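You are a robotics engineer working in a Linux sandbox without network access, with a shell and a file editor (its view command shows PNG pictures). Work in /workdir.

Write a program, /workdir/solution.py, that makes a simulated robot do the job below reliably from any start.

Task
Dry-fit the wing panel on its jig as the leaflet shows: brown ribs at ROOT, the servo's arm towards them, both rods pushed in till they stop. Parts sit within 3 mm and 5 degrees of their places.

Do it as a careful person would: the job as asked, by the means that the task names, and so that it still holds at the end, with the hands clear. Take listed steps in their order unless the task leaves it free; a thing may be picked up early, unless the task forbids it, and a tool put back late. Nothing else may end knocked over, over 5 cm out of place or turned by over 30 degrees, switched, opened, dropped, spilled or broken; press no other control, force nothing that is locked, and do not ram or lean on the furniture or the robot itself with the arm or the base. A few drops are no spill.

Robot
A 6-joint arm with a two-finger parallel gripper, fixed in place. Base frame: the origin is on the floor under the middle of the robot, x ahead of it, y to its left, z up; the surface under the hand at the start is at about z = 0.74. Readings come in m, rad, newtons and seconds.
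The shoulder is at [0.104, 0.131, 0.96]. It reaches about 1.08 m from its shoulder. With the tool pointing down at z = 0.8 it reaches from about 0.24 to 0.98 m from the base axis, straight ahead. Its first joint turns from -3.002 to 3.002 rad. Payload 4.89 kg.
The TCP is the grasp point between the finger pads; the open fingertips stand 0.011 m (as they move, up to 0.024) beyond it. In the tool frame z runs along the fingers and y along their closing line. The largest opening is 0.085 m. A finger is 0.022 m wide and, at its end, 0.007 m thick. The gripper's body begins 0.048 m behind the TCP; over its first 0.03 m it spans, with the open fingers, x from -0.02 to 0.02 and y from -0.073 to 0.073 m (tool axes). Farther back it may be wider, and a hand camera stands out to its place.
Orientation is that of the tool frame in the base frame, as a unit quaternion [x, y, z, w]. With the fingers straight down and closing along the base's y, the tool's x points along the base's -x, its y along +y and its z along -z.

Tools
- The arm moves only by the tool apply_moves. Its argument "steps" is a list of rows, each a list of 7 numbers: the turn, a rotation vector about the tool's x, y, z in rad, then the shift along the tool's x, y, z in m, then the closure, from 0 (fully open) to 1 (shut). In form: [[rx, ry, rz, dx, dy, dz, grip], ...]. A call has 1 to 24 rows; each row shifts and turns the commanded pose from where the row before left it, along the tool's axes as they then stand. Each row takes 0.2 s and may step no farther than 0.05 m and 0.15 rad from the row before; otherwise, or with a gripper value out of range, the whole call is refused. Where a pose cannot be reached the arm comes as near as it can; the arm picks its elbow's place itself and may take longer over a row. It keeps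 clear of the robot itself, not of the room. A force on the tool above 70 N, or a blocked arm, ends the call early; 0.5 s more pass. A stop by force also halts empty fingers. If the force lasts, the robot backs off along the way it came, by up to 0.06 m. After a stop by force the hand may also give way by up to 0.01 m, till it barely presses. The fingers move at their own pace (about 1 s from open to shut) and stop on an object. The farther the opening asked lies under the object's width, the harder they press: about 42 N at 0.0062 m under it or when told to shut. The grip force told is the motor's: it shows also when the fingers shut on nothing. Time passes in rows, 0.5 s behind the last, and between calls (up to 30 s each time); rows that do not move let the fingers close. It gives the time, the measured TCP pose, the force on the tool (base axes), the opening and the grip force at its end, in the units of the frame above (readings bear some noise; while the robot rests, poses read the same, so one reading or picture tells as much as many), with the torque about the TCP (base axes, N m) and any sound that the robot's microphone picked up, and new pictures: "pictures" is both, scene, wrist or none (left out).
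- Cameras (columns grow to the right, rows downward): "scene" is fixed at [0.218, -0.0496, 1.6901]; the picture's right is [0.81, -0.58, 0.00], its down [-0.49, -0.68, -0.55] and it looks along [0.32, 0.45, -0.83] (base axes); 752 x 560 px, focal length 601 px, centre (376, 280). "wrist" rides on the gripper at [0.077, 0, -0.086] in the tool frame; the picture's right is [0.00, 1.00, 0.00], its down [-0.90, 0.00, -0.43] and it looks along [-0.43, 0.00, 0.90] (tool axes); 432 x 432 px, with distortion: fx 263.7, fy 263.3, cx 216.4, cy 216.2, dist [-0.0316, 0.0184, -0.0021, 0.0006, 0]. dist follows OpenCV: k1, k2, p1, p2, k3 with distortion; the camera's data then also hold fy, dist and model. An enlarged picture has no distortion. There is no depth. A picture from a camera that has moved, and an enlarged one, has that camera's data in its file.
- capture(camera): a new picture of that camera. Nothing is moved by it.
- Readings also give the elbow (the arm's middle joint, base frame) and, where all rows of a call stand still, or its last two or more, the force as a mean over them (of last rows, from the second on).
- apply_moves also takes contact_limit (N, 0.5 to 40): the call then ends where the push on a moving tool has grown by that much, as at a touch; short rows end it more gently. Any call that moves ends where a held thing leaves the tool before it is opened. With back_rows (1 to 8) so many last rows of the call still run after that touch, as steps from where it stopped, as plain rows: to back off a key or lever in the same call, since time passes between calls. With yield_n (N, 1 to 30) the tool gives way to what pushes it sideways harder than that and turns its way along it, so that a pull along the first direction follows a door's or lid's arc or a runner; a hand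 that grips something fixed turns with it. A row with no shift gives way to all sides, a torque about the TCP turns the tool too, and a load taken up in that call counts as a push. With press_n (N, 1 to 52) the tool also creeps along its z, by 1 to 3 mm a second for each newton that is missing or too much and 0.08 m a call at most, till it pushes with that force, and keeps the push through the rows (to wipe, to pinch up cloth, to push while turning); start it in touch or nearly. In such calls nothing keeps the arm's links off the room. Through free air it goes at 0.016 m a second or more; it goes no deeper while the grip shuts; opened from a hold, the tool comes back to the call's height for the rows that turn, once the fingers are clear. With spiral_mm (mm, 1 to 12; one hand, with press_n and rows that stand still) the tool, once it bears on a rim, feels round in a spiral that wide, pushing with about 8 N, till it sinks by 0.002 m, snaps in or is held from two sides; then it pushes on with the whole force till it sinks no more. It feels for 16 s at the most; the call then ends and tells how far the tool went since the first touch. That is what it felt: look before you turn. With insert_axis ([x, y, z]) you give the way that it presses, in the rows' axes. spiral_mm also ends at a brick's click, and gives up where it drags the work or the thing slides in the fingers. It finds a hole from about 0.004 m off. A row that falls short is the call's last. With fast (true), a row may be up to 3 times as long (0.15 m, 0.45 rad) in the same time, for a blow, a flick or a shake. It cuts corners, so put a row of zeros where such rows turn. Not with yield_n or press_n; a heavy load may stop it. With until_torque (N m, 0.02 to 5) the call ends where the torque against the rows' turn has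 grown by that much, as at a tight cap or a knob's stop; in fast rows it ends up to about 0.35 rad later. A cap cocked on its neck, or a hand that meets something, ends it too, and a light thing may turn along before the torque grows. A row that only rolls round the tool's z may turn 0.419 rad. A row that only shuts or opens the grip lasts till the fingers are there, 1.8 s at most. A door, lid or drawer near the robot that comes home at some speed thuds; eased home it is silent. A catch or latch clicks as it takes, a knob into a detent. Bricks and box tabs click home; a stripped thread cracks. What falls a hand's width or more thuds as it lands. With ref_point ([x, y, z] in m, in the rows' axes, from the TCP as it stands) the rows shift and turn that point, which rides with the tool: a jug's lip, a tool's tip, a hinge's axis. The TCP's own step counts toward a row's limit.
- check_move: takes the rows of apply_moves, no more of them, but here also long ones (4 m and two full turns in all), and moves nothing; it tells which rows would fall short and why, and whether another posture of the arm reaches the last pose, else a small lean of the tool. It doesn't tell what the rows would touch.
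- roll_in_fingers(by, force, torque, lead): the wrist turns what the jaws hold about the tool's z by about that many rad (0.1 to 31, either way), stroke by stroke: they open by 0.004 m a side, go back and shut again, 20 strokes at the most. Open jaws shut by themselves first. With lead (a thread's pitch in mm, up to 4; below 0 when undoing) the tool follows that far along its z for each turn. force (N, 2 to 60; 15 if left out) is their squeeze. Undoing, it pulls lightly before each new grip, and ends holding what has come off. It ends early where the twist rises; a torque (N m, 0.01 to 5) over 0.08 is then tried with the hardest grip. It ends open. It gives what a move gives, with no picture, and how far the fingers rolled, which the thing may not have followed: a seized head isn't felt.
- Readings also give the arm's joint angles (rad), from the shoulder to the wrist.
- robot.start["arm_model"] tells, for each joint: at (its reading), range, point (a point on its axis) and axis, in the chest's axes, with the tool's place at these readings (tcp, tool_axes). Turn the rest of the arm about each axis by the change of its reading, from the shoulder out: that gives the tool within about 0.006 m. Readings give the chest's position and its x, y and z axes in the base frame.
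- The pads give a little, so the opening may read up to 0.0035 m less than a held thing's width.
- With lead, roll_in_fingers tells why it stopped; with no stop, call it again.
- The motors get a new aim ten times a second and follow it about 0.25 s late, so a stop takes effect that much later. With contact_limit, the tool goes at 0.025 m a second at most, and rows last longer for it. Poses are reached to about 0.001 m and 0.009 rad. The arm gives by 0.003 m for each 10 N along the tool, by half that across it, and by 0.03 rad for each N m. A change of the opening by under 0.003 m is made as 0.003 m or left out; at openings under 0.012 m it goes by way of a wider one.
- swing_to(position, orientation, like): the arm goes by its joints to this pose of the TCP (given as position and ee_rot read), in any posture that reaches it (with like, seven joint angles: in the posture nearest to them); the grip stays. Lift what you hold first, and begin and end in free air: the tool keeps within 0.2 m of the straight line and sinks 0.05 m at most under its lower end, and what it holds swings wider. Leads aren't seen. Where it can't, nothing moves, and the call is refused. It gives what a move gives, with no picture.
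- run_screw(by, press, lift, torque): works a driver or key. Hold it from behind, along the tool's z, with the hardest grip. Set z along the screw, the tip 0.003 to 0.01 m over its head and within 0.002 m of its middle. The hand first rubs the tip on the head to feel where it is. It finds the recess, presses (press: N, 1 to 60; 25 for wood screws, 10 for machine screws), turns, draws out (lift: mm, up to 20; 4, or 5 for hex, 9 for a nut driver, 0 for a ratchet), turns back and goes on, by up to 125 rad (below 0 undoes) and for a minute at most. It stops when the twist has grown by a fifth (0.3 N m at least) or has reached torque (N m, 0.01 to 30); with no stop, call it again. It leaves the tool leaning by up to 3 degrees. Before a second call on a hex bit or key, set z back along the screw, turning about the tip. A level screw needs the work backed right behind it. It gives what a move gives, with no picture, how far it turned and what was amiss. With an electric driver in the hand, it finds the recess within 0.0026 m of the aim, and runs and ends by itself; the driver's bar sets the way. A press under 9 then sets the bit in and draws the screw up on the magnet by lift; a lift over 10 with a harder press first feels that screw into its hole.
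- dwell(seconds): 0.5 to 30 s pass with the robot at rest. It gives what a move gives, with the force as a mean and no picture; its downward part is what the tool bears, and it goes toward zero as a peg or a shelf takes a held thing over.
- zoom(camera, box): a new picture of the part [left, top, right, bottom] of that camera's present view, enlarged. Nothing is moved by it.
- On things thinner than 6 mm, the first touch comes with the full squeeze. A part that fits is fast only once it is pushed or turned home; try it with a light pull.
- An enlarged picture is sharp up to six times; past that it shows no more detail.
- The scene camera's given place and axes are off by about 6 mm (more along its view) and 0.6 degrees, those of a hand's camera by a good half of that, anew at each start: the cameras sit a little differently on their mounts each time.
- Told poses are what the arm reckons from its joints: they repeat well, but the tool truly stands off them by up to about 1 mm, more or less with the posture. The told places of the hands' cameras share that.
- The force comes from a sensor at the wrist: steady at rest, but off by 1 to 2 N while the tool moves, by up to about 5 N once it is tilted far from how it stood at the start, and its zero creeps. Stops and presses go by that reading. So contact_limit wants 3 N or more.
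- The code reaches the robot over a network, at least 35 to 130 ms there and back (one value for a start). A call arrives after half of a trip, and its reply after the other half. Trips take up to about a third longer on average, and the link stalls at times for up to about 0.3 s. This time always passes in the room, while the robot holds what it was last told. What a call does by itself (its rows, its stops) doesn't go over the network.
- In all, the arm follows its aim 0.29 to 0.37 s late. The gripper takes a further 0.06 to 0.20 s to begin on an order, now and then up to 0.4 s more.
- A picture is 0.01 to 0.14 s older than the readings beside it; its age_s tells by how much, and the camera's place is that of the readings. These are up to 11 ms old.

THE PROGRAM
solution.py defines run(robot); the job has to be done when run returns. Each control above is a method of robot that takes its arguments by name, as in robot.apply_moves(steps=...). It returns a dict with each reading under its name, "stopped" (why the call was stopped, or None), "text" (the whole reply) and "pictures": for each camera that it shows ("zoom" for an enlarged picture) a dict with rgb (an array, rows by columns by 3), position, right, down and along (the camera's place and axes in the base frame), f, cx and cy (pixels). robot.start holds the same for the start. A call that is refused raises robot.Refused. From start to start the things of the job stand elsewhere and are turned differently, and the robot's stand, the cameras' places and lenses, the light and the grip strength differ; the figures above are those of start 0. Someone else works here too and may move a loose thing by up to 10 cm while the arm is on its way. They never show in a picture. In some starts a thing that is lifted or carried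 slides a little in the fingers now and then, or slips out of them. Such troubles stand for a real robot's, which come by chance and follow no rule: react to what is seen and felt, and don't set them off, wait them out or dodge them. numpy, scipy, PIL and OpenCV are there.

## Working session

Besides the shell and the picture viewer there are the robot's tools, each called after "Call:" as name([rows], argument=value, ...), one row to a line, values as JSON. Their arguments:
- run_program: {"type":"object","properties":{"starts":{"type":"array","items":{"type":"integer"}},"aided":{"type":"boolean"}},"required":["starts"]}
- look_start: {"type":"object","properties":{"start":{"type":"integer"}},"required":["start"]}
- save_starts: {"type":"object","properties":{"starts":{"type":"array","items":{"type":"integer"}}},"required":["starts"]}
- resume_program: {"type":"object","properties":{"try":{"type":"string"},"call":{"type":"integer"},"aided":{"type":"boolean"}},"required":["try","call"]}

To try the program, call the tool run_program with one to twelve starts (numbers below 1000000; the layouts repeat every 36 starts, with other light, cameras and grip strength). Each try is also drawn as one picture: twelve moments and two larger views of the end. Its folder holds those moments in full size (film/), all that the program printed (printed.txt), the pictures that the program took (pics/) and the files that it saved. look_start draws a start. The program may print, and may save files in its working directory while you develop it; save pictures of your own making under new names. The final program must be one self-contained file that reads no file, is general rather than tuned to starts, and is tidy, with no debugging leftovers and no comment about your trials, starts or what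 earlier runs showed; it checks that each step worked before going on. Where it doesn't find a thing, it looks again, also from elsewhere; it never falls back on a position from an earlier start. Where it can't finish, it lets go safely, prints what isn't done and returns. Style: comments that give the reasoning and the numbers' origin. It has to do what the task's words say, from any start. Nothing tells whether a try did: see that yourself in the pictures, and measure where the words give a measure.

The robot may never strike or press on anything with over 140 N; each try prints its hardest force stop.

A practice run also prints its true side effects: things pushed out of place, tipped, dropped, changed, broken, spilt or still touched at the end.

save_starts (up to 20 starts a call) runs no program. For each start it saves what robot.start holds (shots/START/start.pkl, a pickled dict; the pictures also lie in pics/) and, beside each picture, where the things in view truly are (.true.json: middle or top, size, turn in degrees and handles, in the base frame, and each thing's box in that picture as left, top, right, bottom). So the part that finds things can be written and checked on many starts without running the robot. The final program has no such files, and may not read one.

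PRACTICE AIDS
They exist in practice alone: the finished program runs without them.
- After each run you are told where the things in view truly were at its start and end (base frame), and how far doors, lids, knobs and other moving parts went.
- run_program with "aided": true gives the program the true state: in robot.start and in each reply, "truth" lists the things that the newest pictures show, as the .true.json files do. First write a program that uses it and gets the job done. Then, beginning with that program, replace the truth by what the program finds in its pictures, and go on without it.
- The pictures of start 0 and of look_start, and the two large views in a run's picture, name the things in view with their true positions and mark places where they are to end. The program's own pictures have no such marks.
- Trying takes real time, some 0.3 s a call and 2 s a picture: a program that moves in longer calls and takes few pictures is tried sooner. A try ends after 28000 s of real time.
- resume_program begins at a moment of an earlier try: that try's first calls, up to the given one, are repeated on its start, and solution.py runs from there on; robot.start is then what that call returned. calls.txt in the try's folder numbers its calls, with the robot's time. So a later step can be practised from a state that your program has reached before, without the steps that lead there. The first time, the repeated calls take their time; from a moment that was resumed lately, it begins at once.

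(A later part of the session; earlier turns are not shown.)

```bash
cd /workdir && cat src/00_head.py src/10_shapes.py src/15_kinds.py
```

```text
"""Dry-fit the wing panel on its jig, in the order of the leaflet.

Lengths are in mm and poses are 4 x 4 matrices; metres appear only at the robot's controls.
"""
import collections
import contextlib
import itertools
from dataclasses import dataclass

import cv2
import numpy as np
from scipy.spatial.transform import Rotation


class Trouble(Exception):
    """The job can't go on; the message says what was seen or felt."""


class Lost(Trouble):
    """A part is nowhere to be seen."""


class Mishap(Trouble):
    """A step did not work out, but is worth another try."""


# ---------------------------------------------------------------------------------------------
# Poses
# ---------------------------------------------------------------------------------------------

def frame(axes=np.eye(3), origin=(0, 0, 0)):
    pose = np.eye(4)
    pose[:3, :3], pose[:3, 3] = axes, origin
    return pose


def shift(x=0.0, y=0.0, z=0.0):
    return frame(origin=(x, y, z))


def turn(axis, degrees):
    return frame(Rotation.from_euler(axis, degrees, degrees=True).as_matrix())


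def inverse(pose):
    return frame(pose[:3, :3].T, -pose[:3, :3].T @ pose[:3, 3])


def carry(pose, points):
    """The points, given in the pose's own axes, in the axes that the pose is given in."""
    return np.asarray(points, float) @ pose[:3, :3].T + pose[:3, 3]


def to_vector(pose):
    """A pose as six numbers: its shift (mm) and its rotation vector (rad)."""
    return np.r_[pose[:3, 3], Rotation.from_matrix(pose[:3, :3]).as_rotvec()]


def from_vector(vector):
    return frame(Rotation.from_rotvec(vector[3:]).as_matrix(), vector[:3])


def blend(start, end, share):
    return start @ from_vector(share * to_vector(inverse(start) @ end))


def heading(pose):
    """The direction of the pose's x axis seen from above, in degrees."""
    return np.degrees(np.arctan2(pose[1, 0], pose[0, 0]))


def unit(vectors):
    return vectors / np.maximum(np.linalg.norm(vectors, axis=-1, keepdims=True), 1e-9)


def wrap(degrees):
    return (degrees + 180) % 360 - 180


# The tool with its fingers straight down, closing along y, and the camera on the -x side.
DOWN = frame(np.diag([-1.0, 1.0, -1.0]))


# ---------------------------------------------------------------------------------------------
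# Solids
# ---------------------------------------------------------------------------------------------

def box(xs, ys, zs):
    """A cell: eight corners, with x changing slowest and z fastest."""
    return np.array(list(itertools.product(xs, ys, zs)), float)


def slabs(top, bottom, ys):
    """Cells of a plate between two outlines z(x), given as corner lists; it spans ys."""
    cells = []
    breaks = np.unique([x for x, _ in [*top, *bottom]])
    for left, right in zip(breaks, breaks[1:]):
        # Read a hair inside the slab, since an outline may jump at a break.
        cells.append([(x, y, np.interp(inside, *np.transpose(outline)))
                      for x, inside in ((left, left + 1e-6), (right, right - 1e-6))
                      for y in ys for outline in (bottom, top)])
    return list(np.array(cells))


def bar(top, bottom, xs):
    """Cells of a bar along x whose section lies between two outlines z(y)."""
    return [cell.reshape(2, 2, 2, 3).transpose(1, 0, 2, 3).reshape(8, 3)[:, [1, 0, 2]]
            for cell in slabs(top, bottom, xs)]


def notch(middle, width, rim, floor, bevel=(0, 0)):
    """Outline corners of a notch cut from the level rim to the level floor."""
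    half, knee = width / 2, rim + np.sign(floor - rim) * bevel[1]
    side = [(half + bevel[0], rim), (half, knee), (half, floor)]
    return [(middle - x, z) for x, z in side] + [(middle + x, z) for x, z in side[::-1]]


class Solid:
    """A body made of convex six-sided cells, with sample points along its edges."""

    FACES = np.array([(0, 1, 3, 2), (4, 5, 7, 6), (0, 1, 5, 4), (2, 3, 7, 6), (0, 2, 6, 4),
                      (1, 3, 7, 5)])
    EDGES = [(a, a | bit) for a in range(8) for bit in (1, 2, 4) if not a & bit]

    def __init__(self, cells, spacing=3.0, smooth=False):
        self.smooth = smooth            # its facets stand for a round surface
        self.cells = np.array(cells, float)
        self.corners = self.cells.reshape(-1, 3)
        self.low, self.high = self.corners.min(0), self.corners.max(0)
        self.size, self.middle = self.high - self.low, (self.high + self.low) / 2
        self.extremes = box(*zip(self.low, self.high))
        quads = self.cells[:, self.FACES]
        normals = unit(np.cross(quads[:, :, 2] - quads[:, :, 0], quads[:, :, 3] - quads[:, :, 1]))
        outward = quads.mean(2) - self.cells.mean(1)[:, None]
        self.normals = normals * np.sign((normals * outward).sum(-1, keepdims=True))
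        self.offsets = (self.normals * quads.mean(2)).sum(-1)
        self.points, self.tangents = self._edge_samples(spacing)

    def _heights(self, points):
        """Height of each point over each face of each cell."""
        flat = points @ self.normals.reshape(-1, 3).T - self.offsets.ravel()
        return flat.reshape(len(points), len(self.cells), 6)

    def distance(self, points):
        """Distance from the surface, negative inside (a little short beside edges)."""
        return self._heights(points).max(2).min(1)

    def clearance(self, points, most):
        """The least distance of any of the points, or most if they are all farther off."""
        near = points[((points > self.low - most) & (points < self.high + most)).all(1)]
        return self.distance(near).min(initial=most)

    def core(self):
        """Points well inside the body, spread all over its length."""
        points = self.middle + (self.points - self.middle) * (0.97, 0.4, 0.85)
        return points[self.distance(points) < 0]

    def centroid(self):
        grid = np.random.default_rng(0).uniform(self.low, self.high, (4000, 3))
        return grid[self.distance(grid) < 0].mean(0)

    def blocks(self, points, eye):
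        """Whether the body stands between each point and the eye."""
        start = self._heights(points)
        rate = self._heights(eye[None]) - start
        crossing = -start / np.where(np.abs(rate) < 1e-9, 1e-9, rate)
        enter = np.where(rate <= -1e-9, crossing, 0).max(2)
        leave = np.where(rate > -1e-9, crossing, 1).min(2)
        return (np.maximum(enter, 0) < np.minimum(leave, 1)).any(1)

    def _edge_samples(self, spacing):
        """Points a hair outside the body's creases; seams between cells are left out."""
        points, tangents = [], []
        for cell, (a, b) in itertools.product(self.cells, self.EDGES):
            length = np.linalg.norm(cell[b] - cell[a])
            if length > 0.9:
                count = int(np.ceil(min(length / spacing + 1, length / 1.2)))
                shares = (np.arange(count) + 0.5) / count
                points.extend(cell[a] + np.outer(shares, cell[b] - cell[a]))
                tangents.extend([(cell[b] - cell[a]) / length] * count)
        _, first = np.unique(np.round(points, 2) + 0.0, axis=0, return_index=True)
        points, tangents = np.array(points)[first], np.array(tangents)[first]
        # On a flat face just half of a small ring round the point is free of material.
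        across = unit(np.cross(tangents, (0.31, 0.52, 0.79)))
        ring = [np.cos(a) * across + np.sin(a) * np.cross(tangents, across)
                for a in np.arange(32) * np.pi / 16]
        free = np.array([self.distance(points + 0.02 * way) > 0 for way in ring])
        crease = (free.sum(0) != 16) & free.any(0)
        outward = unit((free[..., None] * ring).sum(0))
        return (points + 0.02 * outward)[crease], tangents[crease]


# ---------------------------------------------------------------------------------------------
# The kit, as measured in close pictures of it
# ---------------------------------------------------------------------------------------------
# The jig's axes: x from the leading to the trailing edge, y from ROOT to TIP, z up from the
# middle of its top. Every part has its length along x, is gripped across y, and stands on z = 0.

BOARD = (200, 360, 18)
STATIONS = np.arange(-154, 155, 44)             # y of the ribs, ROOT first
SPAR_LINES = (-32, 28)                          # x of the two spars
LEADING_LINE, TRAILING_LINE = -77, 77.5         # x of the edge strips' middles
STRIP_END = 164                                 # half the length of spars and strips
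TOP_SPAR_FLOORS = (21.2, 16)                    # z of the ribs' two top notches
ROD_HOLES = ((-18, 13), (45, 9.5))              # x and z of the brown ribs' holes
ROD_LENGTH = 130
SLOT_BEVEL = (1.2, 2)
RIB_BOTTOM = [(-75, 0), *notch(-32, 4.5, 0, 7.2, SLOT_BEVEL), *notch(28, 4.5, 0, 7.2, SLOT_BEVEL),
              (76, 0)]
RIB_TOP = [(-75, 13.5), (-71.5, 16), (-60, 21.5), (-45, 26), (-36.4, 27), (-35.3, 25),
           (-35.3, 21.2), (-28.7, 21.2), (-28.7, 26), (-27.6, 28), (-4, 27), (23.6, 22.8),
           (24.7, 20.8), (24.7, 16), (31.3, 16), (31.3, 19), (32.4, 21), (56, 16), (76, 10)]
PLATE_TOP = [(-75, 18), (-71, 27), (-62, 33), (-44, 36), (36, 36), (62, 32), (72, 25), (76, 16)]


def slotted_spar_solid():
    cuts = sorted([(y, 4.5, 14, 6.8, SLOT_BEVEL) for y in STATIONS] + [(0, 14.6, 14, 10, (0.9, 2))])
    top = [(-STRIP_END, 14), *[corner for cut in cuts for corner in notch(*cut)], (STRIP_END, 14)]
    return Solid(slabs(top, [(-STRIP_END, 0), (STRIP_END, 0)], (-2, 2)), 5)


def edge_strip_solid(back, front):
    """A strip from two sections: the whole back, and the front that is notched for the ribs."""
    def piece(top, xs):
        return bar(top, [(top[0][0], 0), (top[-1][0], 0)], xs)
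    ends = np.sort(np.r_[-STRIP_END, STATIONS - 2.6, STATIONS + 2.6, STRIP_END]).reshape(-1, 2)
    return Solid(piece(back, (-STRIP_END, STRIP_END)) + [c for xs in ends for c in piece(front, xs)], 5)


def tray_solid():
    cells = [box((-27.7, 27.7), (-15.5, 15.5), (0, 3)), box((-32, -27.7), (-7, 7), (0, 3)),
             box((27.7, 32), (-7, 7), (0, 3))]
    for sx, sy in itertools.product((-1, 1), repeat=2):
        cells += [box((15.3 * sx, 18.3 * sx), (6.3 * sy, 12.3 * sy), (3, 8.5)),
                  box((11.8 * sx, 17.8 * sx), (12.3 * sy, 15.3 * sy), (3, 8.5))]
    return Solid(cells)


def servo_solid():
    """The case, its label, and the arm that stands up beside its +x face."""
    arm = [(x, 4 + side * half, z) for x in (13.6, 15.6) for side in (-1, 1)
           for half, z in ((3, 4), (2, 26.5))]
    return Solid([box((-12, 12), (-15, 15), (0, 11)), box((-9, 9), (-9, 9), (11, 11.05)), arm], 2)


def rod_solid(diameter):
    """A rod as a bar of 14 sides."""
    angles = np.linspace(np.pi, 0, 8) * 0.998 + 0.003
    top = np.c_[np.cos(angles), 1 + np.sin(angles)] * diameter / 2
    bottom = np.c_[top[:, 0], diameter - top[:, 1]]
    return Solid(bar(top, bottom, (-ROD_LENGTH / 2, ROD_LENGTH / 2)), 3, smooth=True)


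def jig_solid():
    """The board with its guide pegs: a pair on each strip at y = +-88, and a stop at each end."""
    cells = [box((-BOARD[0] / 2, BOARD[0] / 2), (-BOARD[1] / 2, BOARD[1] / 2), (-BOARD[2], 0))]
    for x, width in ((LEADING_LINE, 14), (SPAR_LINES[0], 4), (SPAR_LINES[1], 4), (TRAILING_LINE, 13)):
        for sx, sy in itertools.product((-1, 1), repeat=2):
            face = x + sx * (width / 2 + 0.4)
            cells.append(box((face, face + 3.8 * sx), (81 * sy, 95 * sy), (0, 6)))
        cells += [box((x - 4, x + 4), (164.4 * sy, 168.4 * sy), (0, 8)) for sy in (-1, 1)]
    return Solid(cells)


def printed_lines():
    """Points and directions along the parts' outlines that are printed on the jig."""
    long_lines = np.array([-84, -70.2, -33.85, -30.15, 26.15, 29.85, 71.15, 84])
    cross_lines = np.r_[STATIONS - 1.88, STATIONS + 1.88]
    samples = [(x, y, 0, 0, 1, 0) for x in long_lines for y in np.arange(-160, 161, 4)
               if np.abs(cross_lines - y).min() > 3]
    samples += [(x, y, 0, 1, 0, 0) for y in cross_lines for x in np.arange(-66, 68, 4)
                if np.abs(long_lines - x).min() > 3]
    return np.hsplit(np.array(samples, float), 2)


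JIG, JIG_LINES = jig_solid(), printed_lines()
BARE_BOARD = Solid(JIG.cells[:1], 8)


# A colour is three logarithms: red over green, blue over green, and brightness, each against the
# jig's white. A thing's colours are a path from its lit faces to its shaded ones.
WHITE = [(0, 0, 0.2), (0, -0.03, -0.7)]
FIXTURE = [(-0.03, 0.09, -0.9), (-0.05, 0.05, -1.9)]
SERVO_LABEL = [(0.75, 0, -0.5), (1.25, -0.2, -0.9), (1.05, -0.2, -1.45)]


# The rods' holder: its plate, the rods' distance in it, and their undersides' height.
CRADLE, CRADLE_PITCH, CRADLE_SEAT = (120, 50), 34, 20
QUARTER_TURNS = [frame(axes) for axes in Rotation.create_group("O").as_matrix()]


@dataclass(eq=False)
class Kind:
    """A kind of part."""
    name: str
    solid: Solid
    colours: list
    places: list                    # its poses on the jig
    entry: float                    # how far over its place it can first touch something
    depths: tuple                   # how far the fingertips go down past its top, best first
    stations: tuple = (0,)          # where along it the fingers may hold
    sides: tuple = ()               # the turns that lay it on another side than its foot
    symmetric: bool = False         # whether it is the same end for end
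    patches: list = None            # pairs of points and the colours that they show

    def __post_init__(self):
        if not self.patches:
            core = self.solid.core()
            pieces = np.array_split(core[np.argsort(core[:, 0])], 1 + int(self.solid.size[0] / 100))
            self.patches = [(piece, self.colours) for piece in pieces]

    @property
    def rod(self):
        return self.solid.smooth

    @property
    def leanings(self):
        """Turns at which it may lean on something."""
        if self.solid.size[0] < 100:
            return [turn(axis, degrees) for axis in "xy" for degrees in (-25, 25)]
        return [turn("x", degrees) for degrees in (-60, -30, 30, 60) if self.sides]

    def laid(self, ground, lies):
        """Its poses with its middle over the ground frame's origin: in each of the lies, and
        each way round that looks much the same from afar."""
        poses = []
        for lie in lies:
            pose = lie @ shift(*-self.solid.middle)
            pose = shift(z=-carry(pose, self.solid.corners)[:, 2].min()) @ pose
            ways = (0, 90, 180, 270) if self.solid.size[0] < 1.5 * self.solid.size[1] else (0, 180)
            ways = (0,) if self.symmetric and abs(lie[2, 2]) > 0.5 else ways
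            poses += [ground @ turn("z", way) @ pose for way in ways]
        return poses


def make_kit():
    """The kinds of parts, in the order in which the leaflet fits them."""
    spanwise = turn("z", -90)
    strip = dict(entry=8, stations=np.arange(-128, 129, 8))
    left, right, over = [turn("x", degrees) for degrees in (90, -90, 180)]
    edge = dict(strip, sides=(left, right, over))
    rib = dict(entry=16, depths=(19, 12, 8), stations=np.arange(-50, 51, 5), sides=(left, right))
    ribs = [shift(0.1, y) for y in STATIONS]    # the middle of their play between the edge strips
    rib_solid = Solid(slabs(RIB_TOP, RIB_BOTTOM, (-2, 2)))
    leading = edge_strip_solid([(-7, 6), (-5.5, 9.7), (-2, 12.7), (1.4, 14)], [(1.4, 14), (7, 16)])
    trailing = edge_strip_solid([(-6.5, 9), (0.9, 10.4)], [(0.9, 10.4), (6.5, 11.5)])
    servo_patches = [(box((-7, 7), (-7, 7), (11, 11)), SERVO_LABEL),
                     (np.linspace((14.6, 4, 16), (14.6, 4, 26), 8), WHITE)]
    kit = [
        Kind("slotted spar", slotted_spar_solid(),
             [(0.27, -0.41, -0.4), (0.25, -0.45, -1.2), (0.24, -0.2, -0.95)],
             [shift(x) @ spanwise for x in SPAR_LINES],
             depths=(12, 8), sides=(left,), symmetric=True, **strip),
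        Kind("leading edge strip", leading, [(0.1, -0.19, 0.05), (0.09, -0.28, -0.7)],
             [shift(LEADING_LINE) @ spanwise], depths=(14.5,), **edge),
        Kind("trailing edge strip", trailing, WHITE,
             [shift(TRAILING_LINE) @ turn("z", 90)], depths=(9.5,), **edge),
        Kind("servo tray", tray_solid(), [(-0.38, 0.42, -0.45), (-0.5, 0.5, -1.2)],
             [shift(-2, 0, 10)], entry=4, depths=(9, 5, 2.5), sides=(over,), symmetric=True),
        Kind("servo", servo_solid(), [(-0.03, 0, -2.2), (0.03, 0, -1.2), *SERVO_LABEL, *WHITE],
             [shift(-2, 0, 13) @ spanwise], entry=5.5, depths=(4.6,), stations=(-12, -7, 0, 7, 12),
             patches=servo_patches,
             sides=(left, right, turn("y", 90), turn("y", -90), turn("y", 149))),
        Kind("brown rib", rib_solid, [(0.26, -0.21, -0.9), (0.37, -0.43, -1.7)],
             ribs[:2], **rib),
        Kind("pale rib", rib_solid, [(0.21, -0.38, -0.35), (0.18, -0.42, -1.1)],
             ribs[2:7], **rib),
        Kind("tip plate", Solid(slabs(PLATE_TOP, RIB_BOTTOM, (-2, 2))),
             [(0.28, -0.8, -0.4), (0.33, -1.7, -0.9)], ribs[7:], **rib),
        # A top spar is aimed to end 1 mm short of the tip plate.
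        Kind("top spar", Solid([box((-156, 156), (-3, 3), (0, 6))], 5),
             [(0.49, -0.24, -0.4), (0.53, -0.3, -1.1)],
             [shift(x, -5, z) @ spanwise for x, z in zip(SPAR_LINES, TOP_SPAR_FLOORS)],
             depths=(12, 8, 4.8), symmetric=True, **strip),
    ]
    # A rod stops on the first pale rib, which has no holes. It is held 42 mm from its tail,
    # clear of the cradle's posts, which stand 15 to 28 mm from each end.
    middle = STATIONS[2] - 2 - ROD_LENGTH / 2
    rods = (("black rod", 8, [(-0.02, 0.07, -0.7), (-0.02, 0.02, -1.9)]),
            ("steel rod", 6, [(-0.01, 0.02, 0.2), (-0.06, -0.02, -0.9)]))
    for (name, diameter, colours), (x, z) in zip(rods, ROD_HOLES):
        kit.append(Kind(name, rod_solid(diameter), colours,
                        [shift(x, middle, z - diameter / 2) @ spanwise], entry=0,
                        depths=(diameter / 2 + 8, diameter - 0.8), stations=(-23, 0, 23), symmetric=True))
    return kit


@dataclass(eq=False)
class Part:
    """A part as last seen, with the shares of its edges, of its colours and of its ends and
    notches that showed."""
    kind: Kind
    pose: np.ndarray
    edges: float = 0.0
    colour: float = 0.0
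    ends: float = 0.0
    place: np.ndarray = None        # its place on the jig, once it was seen to sit there
    let_in: bool = False            # whether it was last felt to go home
    snags: int = 0                  # how often in a row it could not be taken
    searches: int = 0               # how often another was looked for instead

    @property
    def middle(self):
        return carry(self.pose, self.kind.solid.middle)

    @property
    def corners(self):
        return carry(self.pose, self.kind.solid.extremes)

    @property
    def bearing(self):
        """A frame at its middle, with x along its length and y level. A slope of under 4 mm from
        end to end is only the scatter of a fit."""
        along = self.pose[:3, 0] if abs(self.pose[2, 0]) < 0.7 else self.pose[:3, 1]
        along = unit(along * (1, 1, abs(along[2]) * self.kind.solid.size[0] > 4))
        across = unit(np.cross((0, 0, 1), along))
        return frame(np.transpose([along, across, np.cross(along, across)]), self.middle)

    @property
    def axis(self):
        """Points along its middle line."""
        return carry(self.bearing, np.linspace((-0.5, 0, 0), (0.5, 0, 0), 20) * self.kind.solid.size)

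    @property
    def lie(self):
        """The quarter turn on which it lies."""
        axes = (inverse(self.bearing) @ self.pose)[:3, :3]
        return max(QUARTER_TURNS, key=lambda quarter: (quarter[:3, :3] * axes).sum())

    @property
    def upright(self):
        return self.pose[2, 2] > 0.9

    @property
    def squared(self):
        """Its pose without tilts of under 12 degrees, which the fingers' pads take out anyway."""
        pose = self.bearing @ self.lie @ shift(*-self.kind.solid.middle)
        return pose if pose[:3, 2] @ self.pose[:3, 2] > np.cos(np.radians(12)) else self.pose

    @property
    def ground(self):
        """Its bearing, lowered to its underside."""
        return self.bearing @ shift(z=carry(inverse(self.bearing), self.corners)[:, 2].min())

    @property
    def score(self):
        return self.edges * self.colour

    @property
    def sure(self):
        """True parts show 0.3 to 0.8 of their edges (the black servo 0.22 or more) and 0.7 to 1 of
        their colours."""
        return self.edges > 0.18 and self.colour > 0.5

    def overlaps(self, other):
        """Whether this sighting claims the other part's spot. It may lie on a fitted part."""
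        heights = [part.corners[:, 2] for part in (self, other)]
        shared = min(map(max, heights)) - max(map(min, heights))
        if shared < (-6 if other.place is None else 3):
            return False
        for one, two in ((self, other), (other, self)):
            outline = cv2.convexHull(two.corners[:, :2].astype(np.float32))
            if np.mean([cv2.pointPolygonTest(outline, point[:2], True) > -2 for point in one.axis]) > 0.4:
                return True
        return False
```

```bash
cd /workdir && cat src/70_job.py
```

```text
# ---------------------------------------------------------------------------------------------
# The job
# ---------------------------------------------------------------------------------------------

ROD_START = 96      # a rod's nose stands 8 mm before the first rib when it is this far out
ROD_LEFT = 27       # the fingers stand 4 mm before the jig's end stops when it is this far out
SHUT = 1.5          # the thinnest part reads as 4 mm between the fingers, and nothing as under 1 mm


class Job:
    def __init__(self, robot):
        self.hand = Hand(robot)
        self.bench = Bench(self.hand)
        self.steps = [(kind, place) for kind in make_kit() for place in kind.places]
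        self.part = self.grip = None    # what the hand holds, and how
        self.held = None                # that part's pose in the tool's axes, as last seen
        self.last = None                # the part last worked on
        self.in_doubt = False           # whether fitted parts may have been upset
        self.mishaps = set()

    # Taking and carrying ---------------------------------------------------------------------

    def take(self, part, grip):
        """Grips and lifts the part. Returns whether it lies between the pads as planned."""
        hand, bench, kind = self.hand, self.bench, part.kind
        debug("plan", to_vector(part.squared @ grip.approach @ inverse(DOWN)) * [1, 1, 1, 57, 57, 57], grip.cost, grip.opening, grip.width)
        hand.open_to(grip.opening)
        # A last look from just above, in case someone has moved it meanwhile.
        bench.go(shift(z=45) @ part.squared @ grip.approach, bench.table + 110)
        match = best_match(kind, [part.pose], [hand.picture()], (0.5, 0.7, 0.4, 1, 0.2, 0.3), bench.around(part))
        debug("hover", to_vector(inverse(part.pose) @ match.pose) * [1, 1, 1, 57, 57, 57])
        if match.edges < 0.4 * part.edges and match.colour < 0.6 * part.colour:
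            raise self.snag(part, part.squared @ grip.approach, f"the {kind.name} is no longer where it was")
        part.pose = match.pose
        pose = part.squared @ grip.approach
        over = part.corners[:, 2].max() + 10 + fingertip(grip.opening) - pose[2, 3]
        stop = (hand.move(shift(z=min(over, 45)) @ pose, stride=5, contact_limit=5)
                or hand.move(pose, stride=1.5, contact_limit=4))
        if stop and hand.pose[2, 3] > pose[2, 3] + 1.5:
            raise self.snag(part, pose, f"the fingers met something on their way down to the {kind.name}")
        if hand.force[2] > 3:
            hand.move(shift(z=1) @ hand.aim)
        picture = hand.picture()
        hand.open_to(0)
        debug("grip", stop and "stop", hand.gap, grip.width, hand.reading["grip_force"], hand.force, (picture.hand - pose)[:3, 3])
        # The pads centre the part and square it up; its length, height and slope stay as they were.
        off = to_vector(inverse(pose) @ picture.hand)
        if hand.gap < SHUT:
            hand.open_to(grip.opening)
            raise self.snag(part, pose, f"the fingers shut on nothing at the {kind.name}")
        self.part, self.grip = part, grip
        self.held = inverse(grip.tool @ from_vector(off * (1, 0, 1, 0, 1, 0)))
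        as_planned, grip.width = abs(hand.gap - grip.width) < 3, hand.gap
        if hand.move(shift(z=20) @ hand.aim, stride=3, contact_limit=10):
            self.check_hold()
            self.let_go()
            raise self.snag(part, pose, f"the {kind.name} is stuck")
        part.snags = 0
        return as_planned

    def snag(self, part, pose, what):
        """Notes that the part could not be taken at this pose of the tool."""
        part.snags += 1
        self.bench.bumps.append(pose[:3, 3])
        return Mishap(what)

    def check_hold(self):
        hand, part = self.hand, self.part
        part.pose = hand.pose @ self.held
        if hand.gap < SHUT:
            part.edges, self.part, self.in_doubt = 0, None, True
            raise Mishap(f"the {part.kind.name} is not between the fingers")

    def carry_to(self, pose):
        """Takes the held part to the pose, 12 mm over the highest thing near its way."""
        hand, bench, solid = self.hand, self.bench, self.part.kind.solid
        tools = (hand.aim, pose @ inverse(self.held))
        load = carry(self.held, solid.points[::3])
        hanging = max(-(np.vstack([load, hand.gripper(hand.gap).points]) @ tool[2, :3]).min() for tool in tools)
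        ends = np.array([(*tool[:2, 3], bench.table) for tool in tools])
        near = bench.bodies(ends, but=self.part, margin=np.linalg.norm(load, axis=1).max() + 25)
        # The cradle and the tray's post are lower than a spar on the jig.
        top = max([bench.jig[2, 3] + 14, *[carry(at, body.extremes)[:, 2].max() for body, at in near]])
        try:
            bench.go(tools[1], top + 12 + hanging, load)
        finally:
            self.check_hold()

    def sight(self, slides=(), margin=1):
        """Measures how the part sits in the fingers. It may have slid down by one of the slides
        (mm), if that explains the picture better by the margin (a factor)."""
        hand, kind = self.hand, self.part.kind
        self.check_hold()
        # This square shows the part from the fingers to 100 mm before them.
        picture = hand.enlarged((216, 170), 220)
        pose = picture.hand @ self.held
        match = best_match(kind, [pose], [picture], (0.6, 0.2, 0.3, 0.3, 0.3, 0.2))
        slid = [best_match(kind, [shift(z=-slide) @ pose], [picture], (1, 0.2, 1.2, 0.5, 1, 0.2)) for slide in slides]
        best = max([match, *slid], key=lambda other: other.edges * (margin if other is match else 1))
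        debug("held", to_vector(inverse(pose) @ best.pose) * [1, 1, 1, 57, 57, 57], match.edges, *[m.edges for m in slid])
        debug_truth(hand, Part(kind, pose), best)
        if best is not match: debug("SLID", (best.pose - pose)[2, 3])
        self.held = inverse(picture.hand) @ best.pose

    def offsets(self, goal):
        """How the held part stands off the goal (a pose in the jig's axes): the move in the base
        frame that would take it there, and how far its corners are off along the jig's axes."""
        bench, part = self.bench, self.part
        self.check_hold()
        picture = self.hand.picture()
        part.pose = picture.hand @ self.held
        # The arm's reckoning is off by up to 1 mm, so the jig is fitted anew in the same picture.
        jig, score = fit_jig(bench.jig, [picture], (0.25, 0.04), bench.bodies(carry(bench.jig, JIG.extremes)))
        misses = carry(inverse(jig), part.corners) - carry(goal, part.kind.solid.extremes)
        debug("   jig", to_vector(inverse(bench.jig) @ jig)[:3], score, "miss", misses.mean(0), np.ptp(misses, axis=0) / 2)
        return jig @ goal @ inverse(part.pose), misses

    def line_up(self, goal, leeway, retreat):
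        """Brings the held part to within leeway of the goal. The arm ignores shifts under 1 mm
        and turns under half a degree, so it goes away (by retreat) and comes back. Each turn
        lands up to 0.3 degrees off, so the tool isn't turned again once its heading is good."""
        hand = self.hand
        for attempt in range(8):
            correction, misses = self.offsets(goal)
            allowed = np.multiply(leeway, 1 + attempt / 8)
            if (np.abs(misses) < allowed).all():
                return
            target = blend(hand.aim, correction @ hand.aim, 1 if attempt == 0 else 0.7)
            away = retreat @ target @ turn("z", 1.5)
            if (np.ptp(misses, axis=0) < 1.3 * allowed).all():
                share = 0.9 if np.abs(misses.mean(0)).max() > 1 else 0.6
                target = shift(*-share * self.bench.jig[:3, :3] @ misses.mean(0)) @ hand.aim
                away = retreat @ target
            hand.move(away, target, stride=6)

    def let_go(self):
        hand = self.hand
        self.part.pose = hand.pose @ self.held
        hand.open_to(self.grip.release)
        self.part = None
        hand.move(shift(z=45) @ hand.aim, stride=8)

    # Laying a part ready ---------------------------------------------------------------------

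    def parking(self, lies):
        """A pose over bare table for the held part, in the first of the lies that the hand can give it."""
        hand, bench, kind = self.hand, self.bench, self.part.kind
        grounds = list(itertools.islice(bench.free_spots(self.part), 6))
        ways = (0, 180) if kind.solid.size[0] > 70 else (0, 90, 180, 270)
        for lie, ground in itertools.product(lies, grounds):
            tools = []
            for way in ways:
                tool = kind.laid(ground @ turn("z", way), [lie])[0] @ inverse(self.held)
                rise = bench.table + 0.5 - carry(tool, hand.gripper(hand.gap).points)[:, 2].min()
                tool = shift(z=max(rise, 0)) @ tool
                # Leant back by over 45 degrees, the wrist would come down on the table's edge.
                if (rise < 9 and reachable(tool) and tool[0, 2] < 0.7
                        and np.isfinite(crowding(bench, self.part, tool, hand.gap))):
                    tools.append(tool)
            if tools:
                return min(tools, key=lambda tool: abs(posture(tool)[1])) @ self.held
        raise Mishap(f"there is no bare table on which to lay the {kind.name}")

    def park(self, *lies):
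        """Lowers the held part onto bare table until it, or the fingertips, touch. Failing the
        lies, it goes down as it hangs under a hand that points straight down."""
        self.carry_to(shift(z=22) @ self.parking([*lies, Part(self.part.kind, DOWN @ self.held).lie]))
        self.hand.move(shift(z=-34) @ self.hand.aim, stride=1.5, contact_limit=4)
        self.check_hold()

    def stand_up(self):
        """Rights a thin part that is held flat, by its edges. The hand tips up until the part
        stands on its foot on the lower pad and leans by 24 degrees: more than it takes to topple
        a spar (16), and less than it takes to slide. The fingers open a little, it falls towards
        the palm, and they shut on its faces."""
        hand, bench, solid = self.hand, self.bench, self.part.kind.solid
        # The hand tips towards the robot, in front of the jig. Its wrist then hangs 180 mm
        # under the TCP, and has to clear the wing.
        spot = carry(bench.jig, (-150, 0, 250))
        outward = shift(*spot) @ turn("z", np.degrees(np.arctan2(spot[1], spot[0])))
        rolled = DOWN @ turn("z", -90 if self.held[1, 2] > 0 else 90)
        self.carry_to(outward @ rolled @ self.held)
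        stop = hand.move(outward @ turn("y", 114) @ rolled)
        if not stop:
            hand.open_to(self.grip.width + 4)
            hand.open_to(0)
        debug("topple", stop, hand.gap)
        toppled = hand.gap < solid.size[1] + 2
        if toppled:
            station = carry(inverse(self.held), (0, 0, 0))[0]
            foot = shift(z=fingertip(solid.size[1]) - 3.2)
            self.held = foot @ turn("z", 180 * (self.held[0, 0] > 0)) @ inverse(DOWN) @ shift(-station)
            self.grip.width = solid.size[1]
        hand.move(outward @ rolled)
        self.check_hold()
        self.park()
        if toppled:
            # Its foot is 3 mm inside the fingertips: it drops that far, and is squared up again.
            hand.open_to(self.grip.release)
            hand.open_to(0)

    def roll_over(self, part):
        """Tips an edge strip that lies on the table onto its next side. It is too wide to topple
        between the fingers, and a hand that turned it would have one finger under it. So one
        pad presses on its top, near the edge, and draws that forward until the strip falls over.
        Returns whether there was room for that."""
        hand, bench, solid = self.hand, self.bench, part.kind.solid
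        # In these axes it has to roll towards +y. Upside down, its high back has to come first.
        lying = inverse(part.ground) @ part.pose
        forward = lying[1, 2] < 0 if lying[2, 2] > -0.5 else lying[1, 1] > 0
        ground = shift(z=bench.table - part.ground[2, 3]) @ part.ground @ turn("z", 0 if forward else 180)
        section = carry(inverse(ground) @ part.pose, solid.corners)[:, 1:]
        section[:, 1] -= section[:, 1].min()
        top = section[:, 1].max()
        # The pad's edge is rounded: it bears 2 mm farther out than its face.
        edge, gap = section[section[:, 1] > top - 2.8, 0].max() - 5.5, 45
        start = min([ground @ shift(0, edge - gap / 2, top) @ turn("z", way) @ DOWN @ shift(z=-fingertip(gap))
                     for way in (0, 180)], key=lambda pose: abs(posture(pose)[1]))
        ahead = ground[:3, 1]
        rolled = Part(part.kind, shift(*12 * ahead) @ part.pose)
        debug("roll", edge, top)
        if not (bench.on_bare_table(part) and bench.on_bare_table(rolled, but=part) and all(
                reachable(pose) and crowding(bench, part, pose, gap) < 3
                for pose in (start, shift(*20 * ahead - (0, 0, top - 2)) @ start))):
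            return False
        hand.open_to(gap)
        bench.go(shift(z=15) @ start, bench.table + 110)
        if hand.move(shift(z=-4) @ start, stride=1, contact_limit=3):
            debug("touch", (hand.pose - start)[2, 3], hand.force)
            hand.move(hand.aim, shift(*(top + 2) * ahead) @ hand.aim, stride=0.9, press_n=4)
            hand.aim = hand.pose
            part.pose = shift(*-6 * ahead) @ rolled.pose
        hand.move(shift(*4 * ahead) @ hand.aim, shift(*4 * ahead + (0, 0, 45)) @ hand.aim, stride=8)
        return True

    def lay_ready(self, part):
        """Takes one step towards having the part upright, with room for the fingers."""
        kind = part.kind
        thin, small = kind.solid.size[1] < 5, kind.solid.size[0] < 70
        if not (thin or small or part.upright) and self.roll_over(part):
            return
        flat = thin and abs(part.pose[2, 1]) > 0.98

        def pitched(held):
            """The lies that the hand can give it by leaning along the pads, most upright first."""
            lies = [frame((turn("y", degrees) @ DOWN @ held)[:3, :3]) for degrees in range(-60, 61, 6)]
            return sorted(lies, key=lambda lie: -lie[2, 2])

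        def surcharge(grip):
            if small:       # let go within 50 degrees of upright, it falls on its foot
                return max(np.degrees(np.arccos(min(pitched(inverse(grip.tool))[0][2, 2], 1))) - 50, 0) / 2
            return 50 * (flat and not grip.balanced)

        grip = choose_grip(self.bench, part, surcharge=surcharge)
        if grip is None:
            part.snags += 2
            raise Mishap(f"there is no room for the fingers round the {kind.name}")
        lie = part.lie
        if not self.take(part, grip):
            self.park()
        elif flat and grip.balanced:
            self.stand_up()
        else:
            self.park(*pitched(self.held) if small else [lie])
        self.let_go()

    # Fitting ---------------------------------------------------------------------------------

    def lower(self, place, depth, force):
        """Lowers the held part until it meets that force. Returns how high it then stands."""
        self.hand.move(shift(z=-depth) @ self.hand.aim, stride=1, contact_limit=force)
        left = self.offsets(place)[1][:, 2].max()
        debug("down", force, left)
        return left

    def set_down(self, place):
        """Lowers the held part into its place. Where it lands on a rim, it is lifted and tried
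        again a little to one side."""
        hand, bench, kind = self.hand, self.bench, self.part.kind
        over = shift(z=kind.entry + 2.5) @ place
        # Under this height it stands between its guides, and can be let go and looked at.
        guided = min(0.55 * kind.entry, 4.5)
        self.carry_to(bench.jig @ shift(z=8) @ over)
        self.sight((4, 8, 12), 1.12)
        # Each landing on a rim also tips it a little in the fingers, so the tries are few.
        for along, across in ((0, 0), (0.3, 0), (0, 0.5), (0, -0.5)):
            self.line_up(over @ shift(along, across), (0.35, 0.35, 1.5), shift(2, 2, 5))
            start = hand.aim
            left = self.lower(place, kind.entry + 7, 4)
            if 1.8 < left < 8.5:
                # It stands on the slots' bevels, which need some 8 N to push the arm aside.
                left = self.lower(place, left + 6, 10)
            if left > guided:
                # Or it is home, and hangs lower in the fingers than was thought.
                self.sight([left] if left < 12 else [], 1.03)
                left = self.offsets(place)[1][:, 2].max()
            if left < guided:
                self.part.let_in = True
                self.let_go()
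                return
            hand.move(shift(z=(start - hand.aim)[2, 3]) @ hand.aim, stride=5)
        self.in_doubt = True
        raise Mishap(f"the {kind.name} will not go into its place")

    def thread(self, place):
        """Threads the held rod through the brown ribs as far as the fingers can follow."""
        hand, bench, part = self.hand, self.bench, self.part
        forward, before = bench.jig[:3, 1], shift(y=-ROD_START) @ place
        self.carry_to(bench.jig @ shift(z=8) @ before)
        self.sight()
        for x, z in ((0, 0), (0, 0), (0, 1.2), (0, -1.2), (1, 0), (-1, 0), (0, 2.5), (0, -2.5)):
            self.line_up(shift(x, 0, z) @ before, (0.45, 1.5, 0.6), shift(*-5 * forward + (2, 0, 2)))
            start = hand.aim
            stop = hand.move(shift(*(ROD_START - ROD_LEFT) * forward) @ start, stride=1.5, contact_limit=6)
            gone = (hand.pose - start)[:3, 3] @ forward
            debug("thread", stop and stop[:40], hand.force, gone)
            self.offsets(place)
            if carry(inverse(bench.jig), part.middle)[1] > place[1, 3] - ROD_LEFT - 8:
                self.let_go()
                return
            hand.move(shift(*-gone * forward) @ hand.aim, stride=4)
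        self.in_doubt = True
        raise Mishap(f"the {part.kind.name} will not go through the holes")

    def push_home(self, rod, place):
        """Pushes the rod's tail with the side of the shut fingers until it stops."""
        hand, bench = self.hand, self.bench
        forward = bench.jig[:3, 1]
        x, home, z = carry(place, rod.kind.solid.middle)
        left = home - carry(inverse(bench.jig), rod.middle)[1]
        # The fingers are 22 mm wide, and start 8 mm behind the tail.
        tips = bench.jig @ shift(x, home - left - ROD_LENGTH / 2 - 19, z - 5)
        behind = min([tips @ turn("z", way) @ DOWN @ shift(z=-fingertip(0)) for way in (-90, 90)],
                     key=lambda pose: abs(posture(pose)[1] - posture(hand.aim)[1]))
        hand.open_to(0)
        bench.go(shift(z=20) @ behind, behind[2, 3] + 60)
        if hand.move(behind, stride=2, contact_limit=4):
            raise Mishap(f"the fingers met something behind the {rod.kind.name}")
        stop = hand.move(shift(*(left + 13) * forward) @ behind, stride=1, contact_limit=5)
        debug("push", stop and stop[:40], hand.force, carry(inverse(bench.jig), hand.pose[:3, 3]))
        short = home - ROD_LENGTH / 2 - 11 - carry(inverse(bench.jig), hand.pose[:3, 3])[1]
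        rod.pose = bench.jig @ shift(y=-short) @ place
        rod.let_in = bool(stop) and abs(short) < 3
        back = shift(*-8 * forward) @ hand.aim
        hand.move(back, shift(z=45) @ back, stride=10)

    def misfit(self, part, place):
        """How far the part's ends are off their places along the jig's axes, at most."""
        kind = part.kind
        pose = inverse(self.bench.jig) @ part.pose
        ends = kind.solid.middle + np.outer((-0.5, 0.5), (kind.solid.size[0], 0, 0))
        if not kind.rod and pose[2, 2] < np.cos(np.radians(8)):
            return np.full(3, np.inf)
        return min((np.abs(carry(pose, way) - carry(place, ends)).max(0)
                    for way in [ends, ends[::-1]][:1 + kind.symmetric]), key=max)

    def seated(self, part, place):
        """Whether the part is in its place. The task allows 3 mm, of which some is kept for the
        error of the look. A rod's nose is hidden, so its stop must have been felt."""
        if part.kind.rod:
            return part.let_in and (self.misfit(part, place) < (2.5, 5, 3)).all()
        return self.misfit(part, place).max() < 2.2

    def advance(self, part, place):
        """Takes the next step that brings the part to its place."""
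        bench, kind = self.bench, part.kind
        if kind.rod and (self.misfit(part, place) < (3, 60, 4)).all():
            self.push_home(part, place)
            return
        places = [place, place @ turn("z", 180)] if kind.symmetric else [place]
        goals = [bench.jig @ shift(y=-ROD_LEFT * kind.rod) @ way for way in places]
        grip = choose_grip(bench, part, goals) if part.upright else None
        if grip is None:
            self.lay_ready(part)
            return
        place = places[[goal is grip.goal for goal in goals].index(True)]
        if not self.take(part, grip):
            raise Mishap(f"the {kind.name} sits askew between the fingers")
        if kind.rod:
            self.thread(place)
            self.push_home(part, place)
        else:
            self.set_down(place)

    # The whole ---------------------------------------------------------------------------------

    def fetch(self, kind):
        """The handiest loose part of the kind, as a close look now shows it."""
        bench = self.bench
        loose = [part for part in bench.parts if part.kind is kind and part.place is None]
        # The one last handled comes first. What can't be taken time and again may be no part at
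        # all, so another is looked for before that one gets its next turn.
        part = min(loose, default=None, key=lambda part: (
            part.snags // 4, part is not self.last, not part.upright, np.linalg.norm(part.middle - bench.jig[:3, 3])))
        if part is None:
            return bench.find(kind)
        if part.snags // 4 > part.searches:
            part.searches += 1
            with contextlib.suppress(Lost):
                return bench.find(kind)
        if part.edges and bench.confirm(part):
            return part
        bench.parts.remove(part)
        return bench.find(kind, part.middle)

    def free_hand(self):
        """After a mishap: lays down what is held, and rises clear."""
        hand = self.hand
        with contextlib.suppress(Trouble):
            if self.part:
                self.check_hold()
                self.park(self.part.lie)
        if self.part:
            self.let_go()
        hand.move(shift(z=max(self.bench.table + 110 - hand.aim[2, 3], 0)) @ hand.aim, stride=15)

    def audit(self):
        """Looks again at the fitted parts. Those that a later part crosses are held by it."""
        bench = self.bench
        fitted = [part for _, place in self.steps for part in bench.parts if part.place is place]
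        outlines = [carry(part.place, part.kind.solid.extremes)[:, :2] for part in fitted]
        for k, (part, outline) in enumerate(zip(fitted, outlines)):
            if not any((later.min(0) < outline.max(0) - 2).all() and (later.max(0) > outline.min(0) + 2).all()
                       for later in outlines[k + 1:]):
                if not (bench.confirm(part) and self.seated(part, part.place)):
                    debug("AUDIT", part.kind.name, self.misfit(part, part.place))
                    part.place = None
        self.in_doubt = False

    def left_to_do(self):
        """The kinds and places that are still to be fitted, in the leaflet's order."""
        return [(kind, place) for kind, place in self.steps
                if not any(part.place is place for part in self.bench.parts)]

    def work_on(self, kind, place):
        """Looks at a part, and either finds it in its place or takes the next step with it."""
        bench = self.bench
        part = self.last = self.fetch(kind)
        debug("seen", self.hand.robot.n, carry(inverse(self.bench.jig), part.middle).round(1), "h%d tilt %d" % (heading(part.bearing), np.degrees(np.arccos(part.pose[2, 2]))), part.edges, part.colour, "mis %.1f" % self.misfit(part, place).max(), seen_truth(self.hand, part))
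        debug_dump(self.bench)
        if self.seated(part, place):
            part.place = place
            return
        part.let_in = False
        # A mishap may have upset what was fitted before. That shows once the jig is clear.
        if self.in_doubt and BARE_BOARD.distance(carry(inverse(bench.jig), part.axis)).min() > 40:
            self.audit()
        else:
            self.advance(part, place)

    def assemble(self):
        """Fits part after part until a last look finds nothing amiss."""
        tries = collections.Counter()
        while self.left_to_do() or self.in_doubt:
            kind, place = (self.left_to_do() or self.steps)[0]
            if not tries[id(place)]: debug("=====", kind.name, self.hand.robot.n)
            tries[id(place)] += 1
            if tries[id(place)] > 30:
                raise Trouble(f"the {kind.name} could not be fitted")
            try:
                if self.left_to_do():
                    self.work_on(kind, place)
                    self.in_doubt |= not self.left_to_do()
                else:
                    self.audit()
            except Mishap as mishap:
                if str(mishap) not in self.mishaps:
                    print(f"Trying again: {mishap}.")
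                self.mishaps.add(str(mishap))
                debug("MISHAP", mishap)
                self.free_hand()

    def withdraw(self):
        """Leaves the hand open and well over everything."""
        hand = self.hand
        if self.bench.clutter:
            self.free_hand()
            with contextlib.suppress(Mishap):
                self.bench.hover(self.bench.jig @ shift(-60, 0, 250) @ DOWN)
        hand.open_to(FULL_GAP)


def run(robot):
    robot = Counting(robot)  # debug
    job = Job(robot)
    try:
        if not debug_resume(job):
            job.bench.calibrate(job.bench.find_jig())
            job.bench.survey([kind for kind, _ in job.steps])
        job.assemble()
        print("The wing panel is dry-fitted.")
    except (Trouble, robot.Refused) as trouble:
        debug("TROUBLE", trouble)
        print(f"Stopped: {trouble}. Not fitted: {', '.join(kind.name for kind, _ in job.left_to_do())}.")
    job.withdraw()
```

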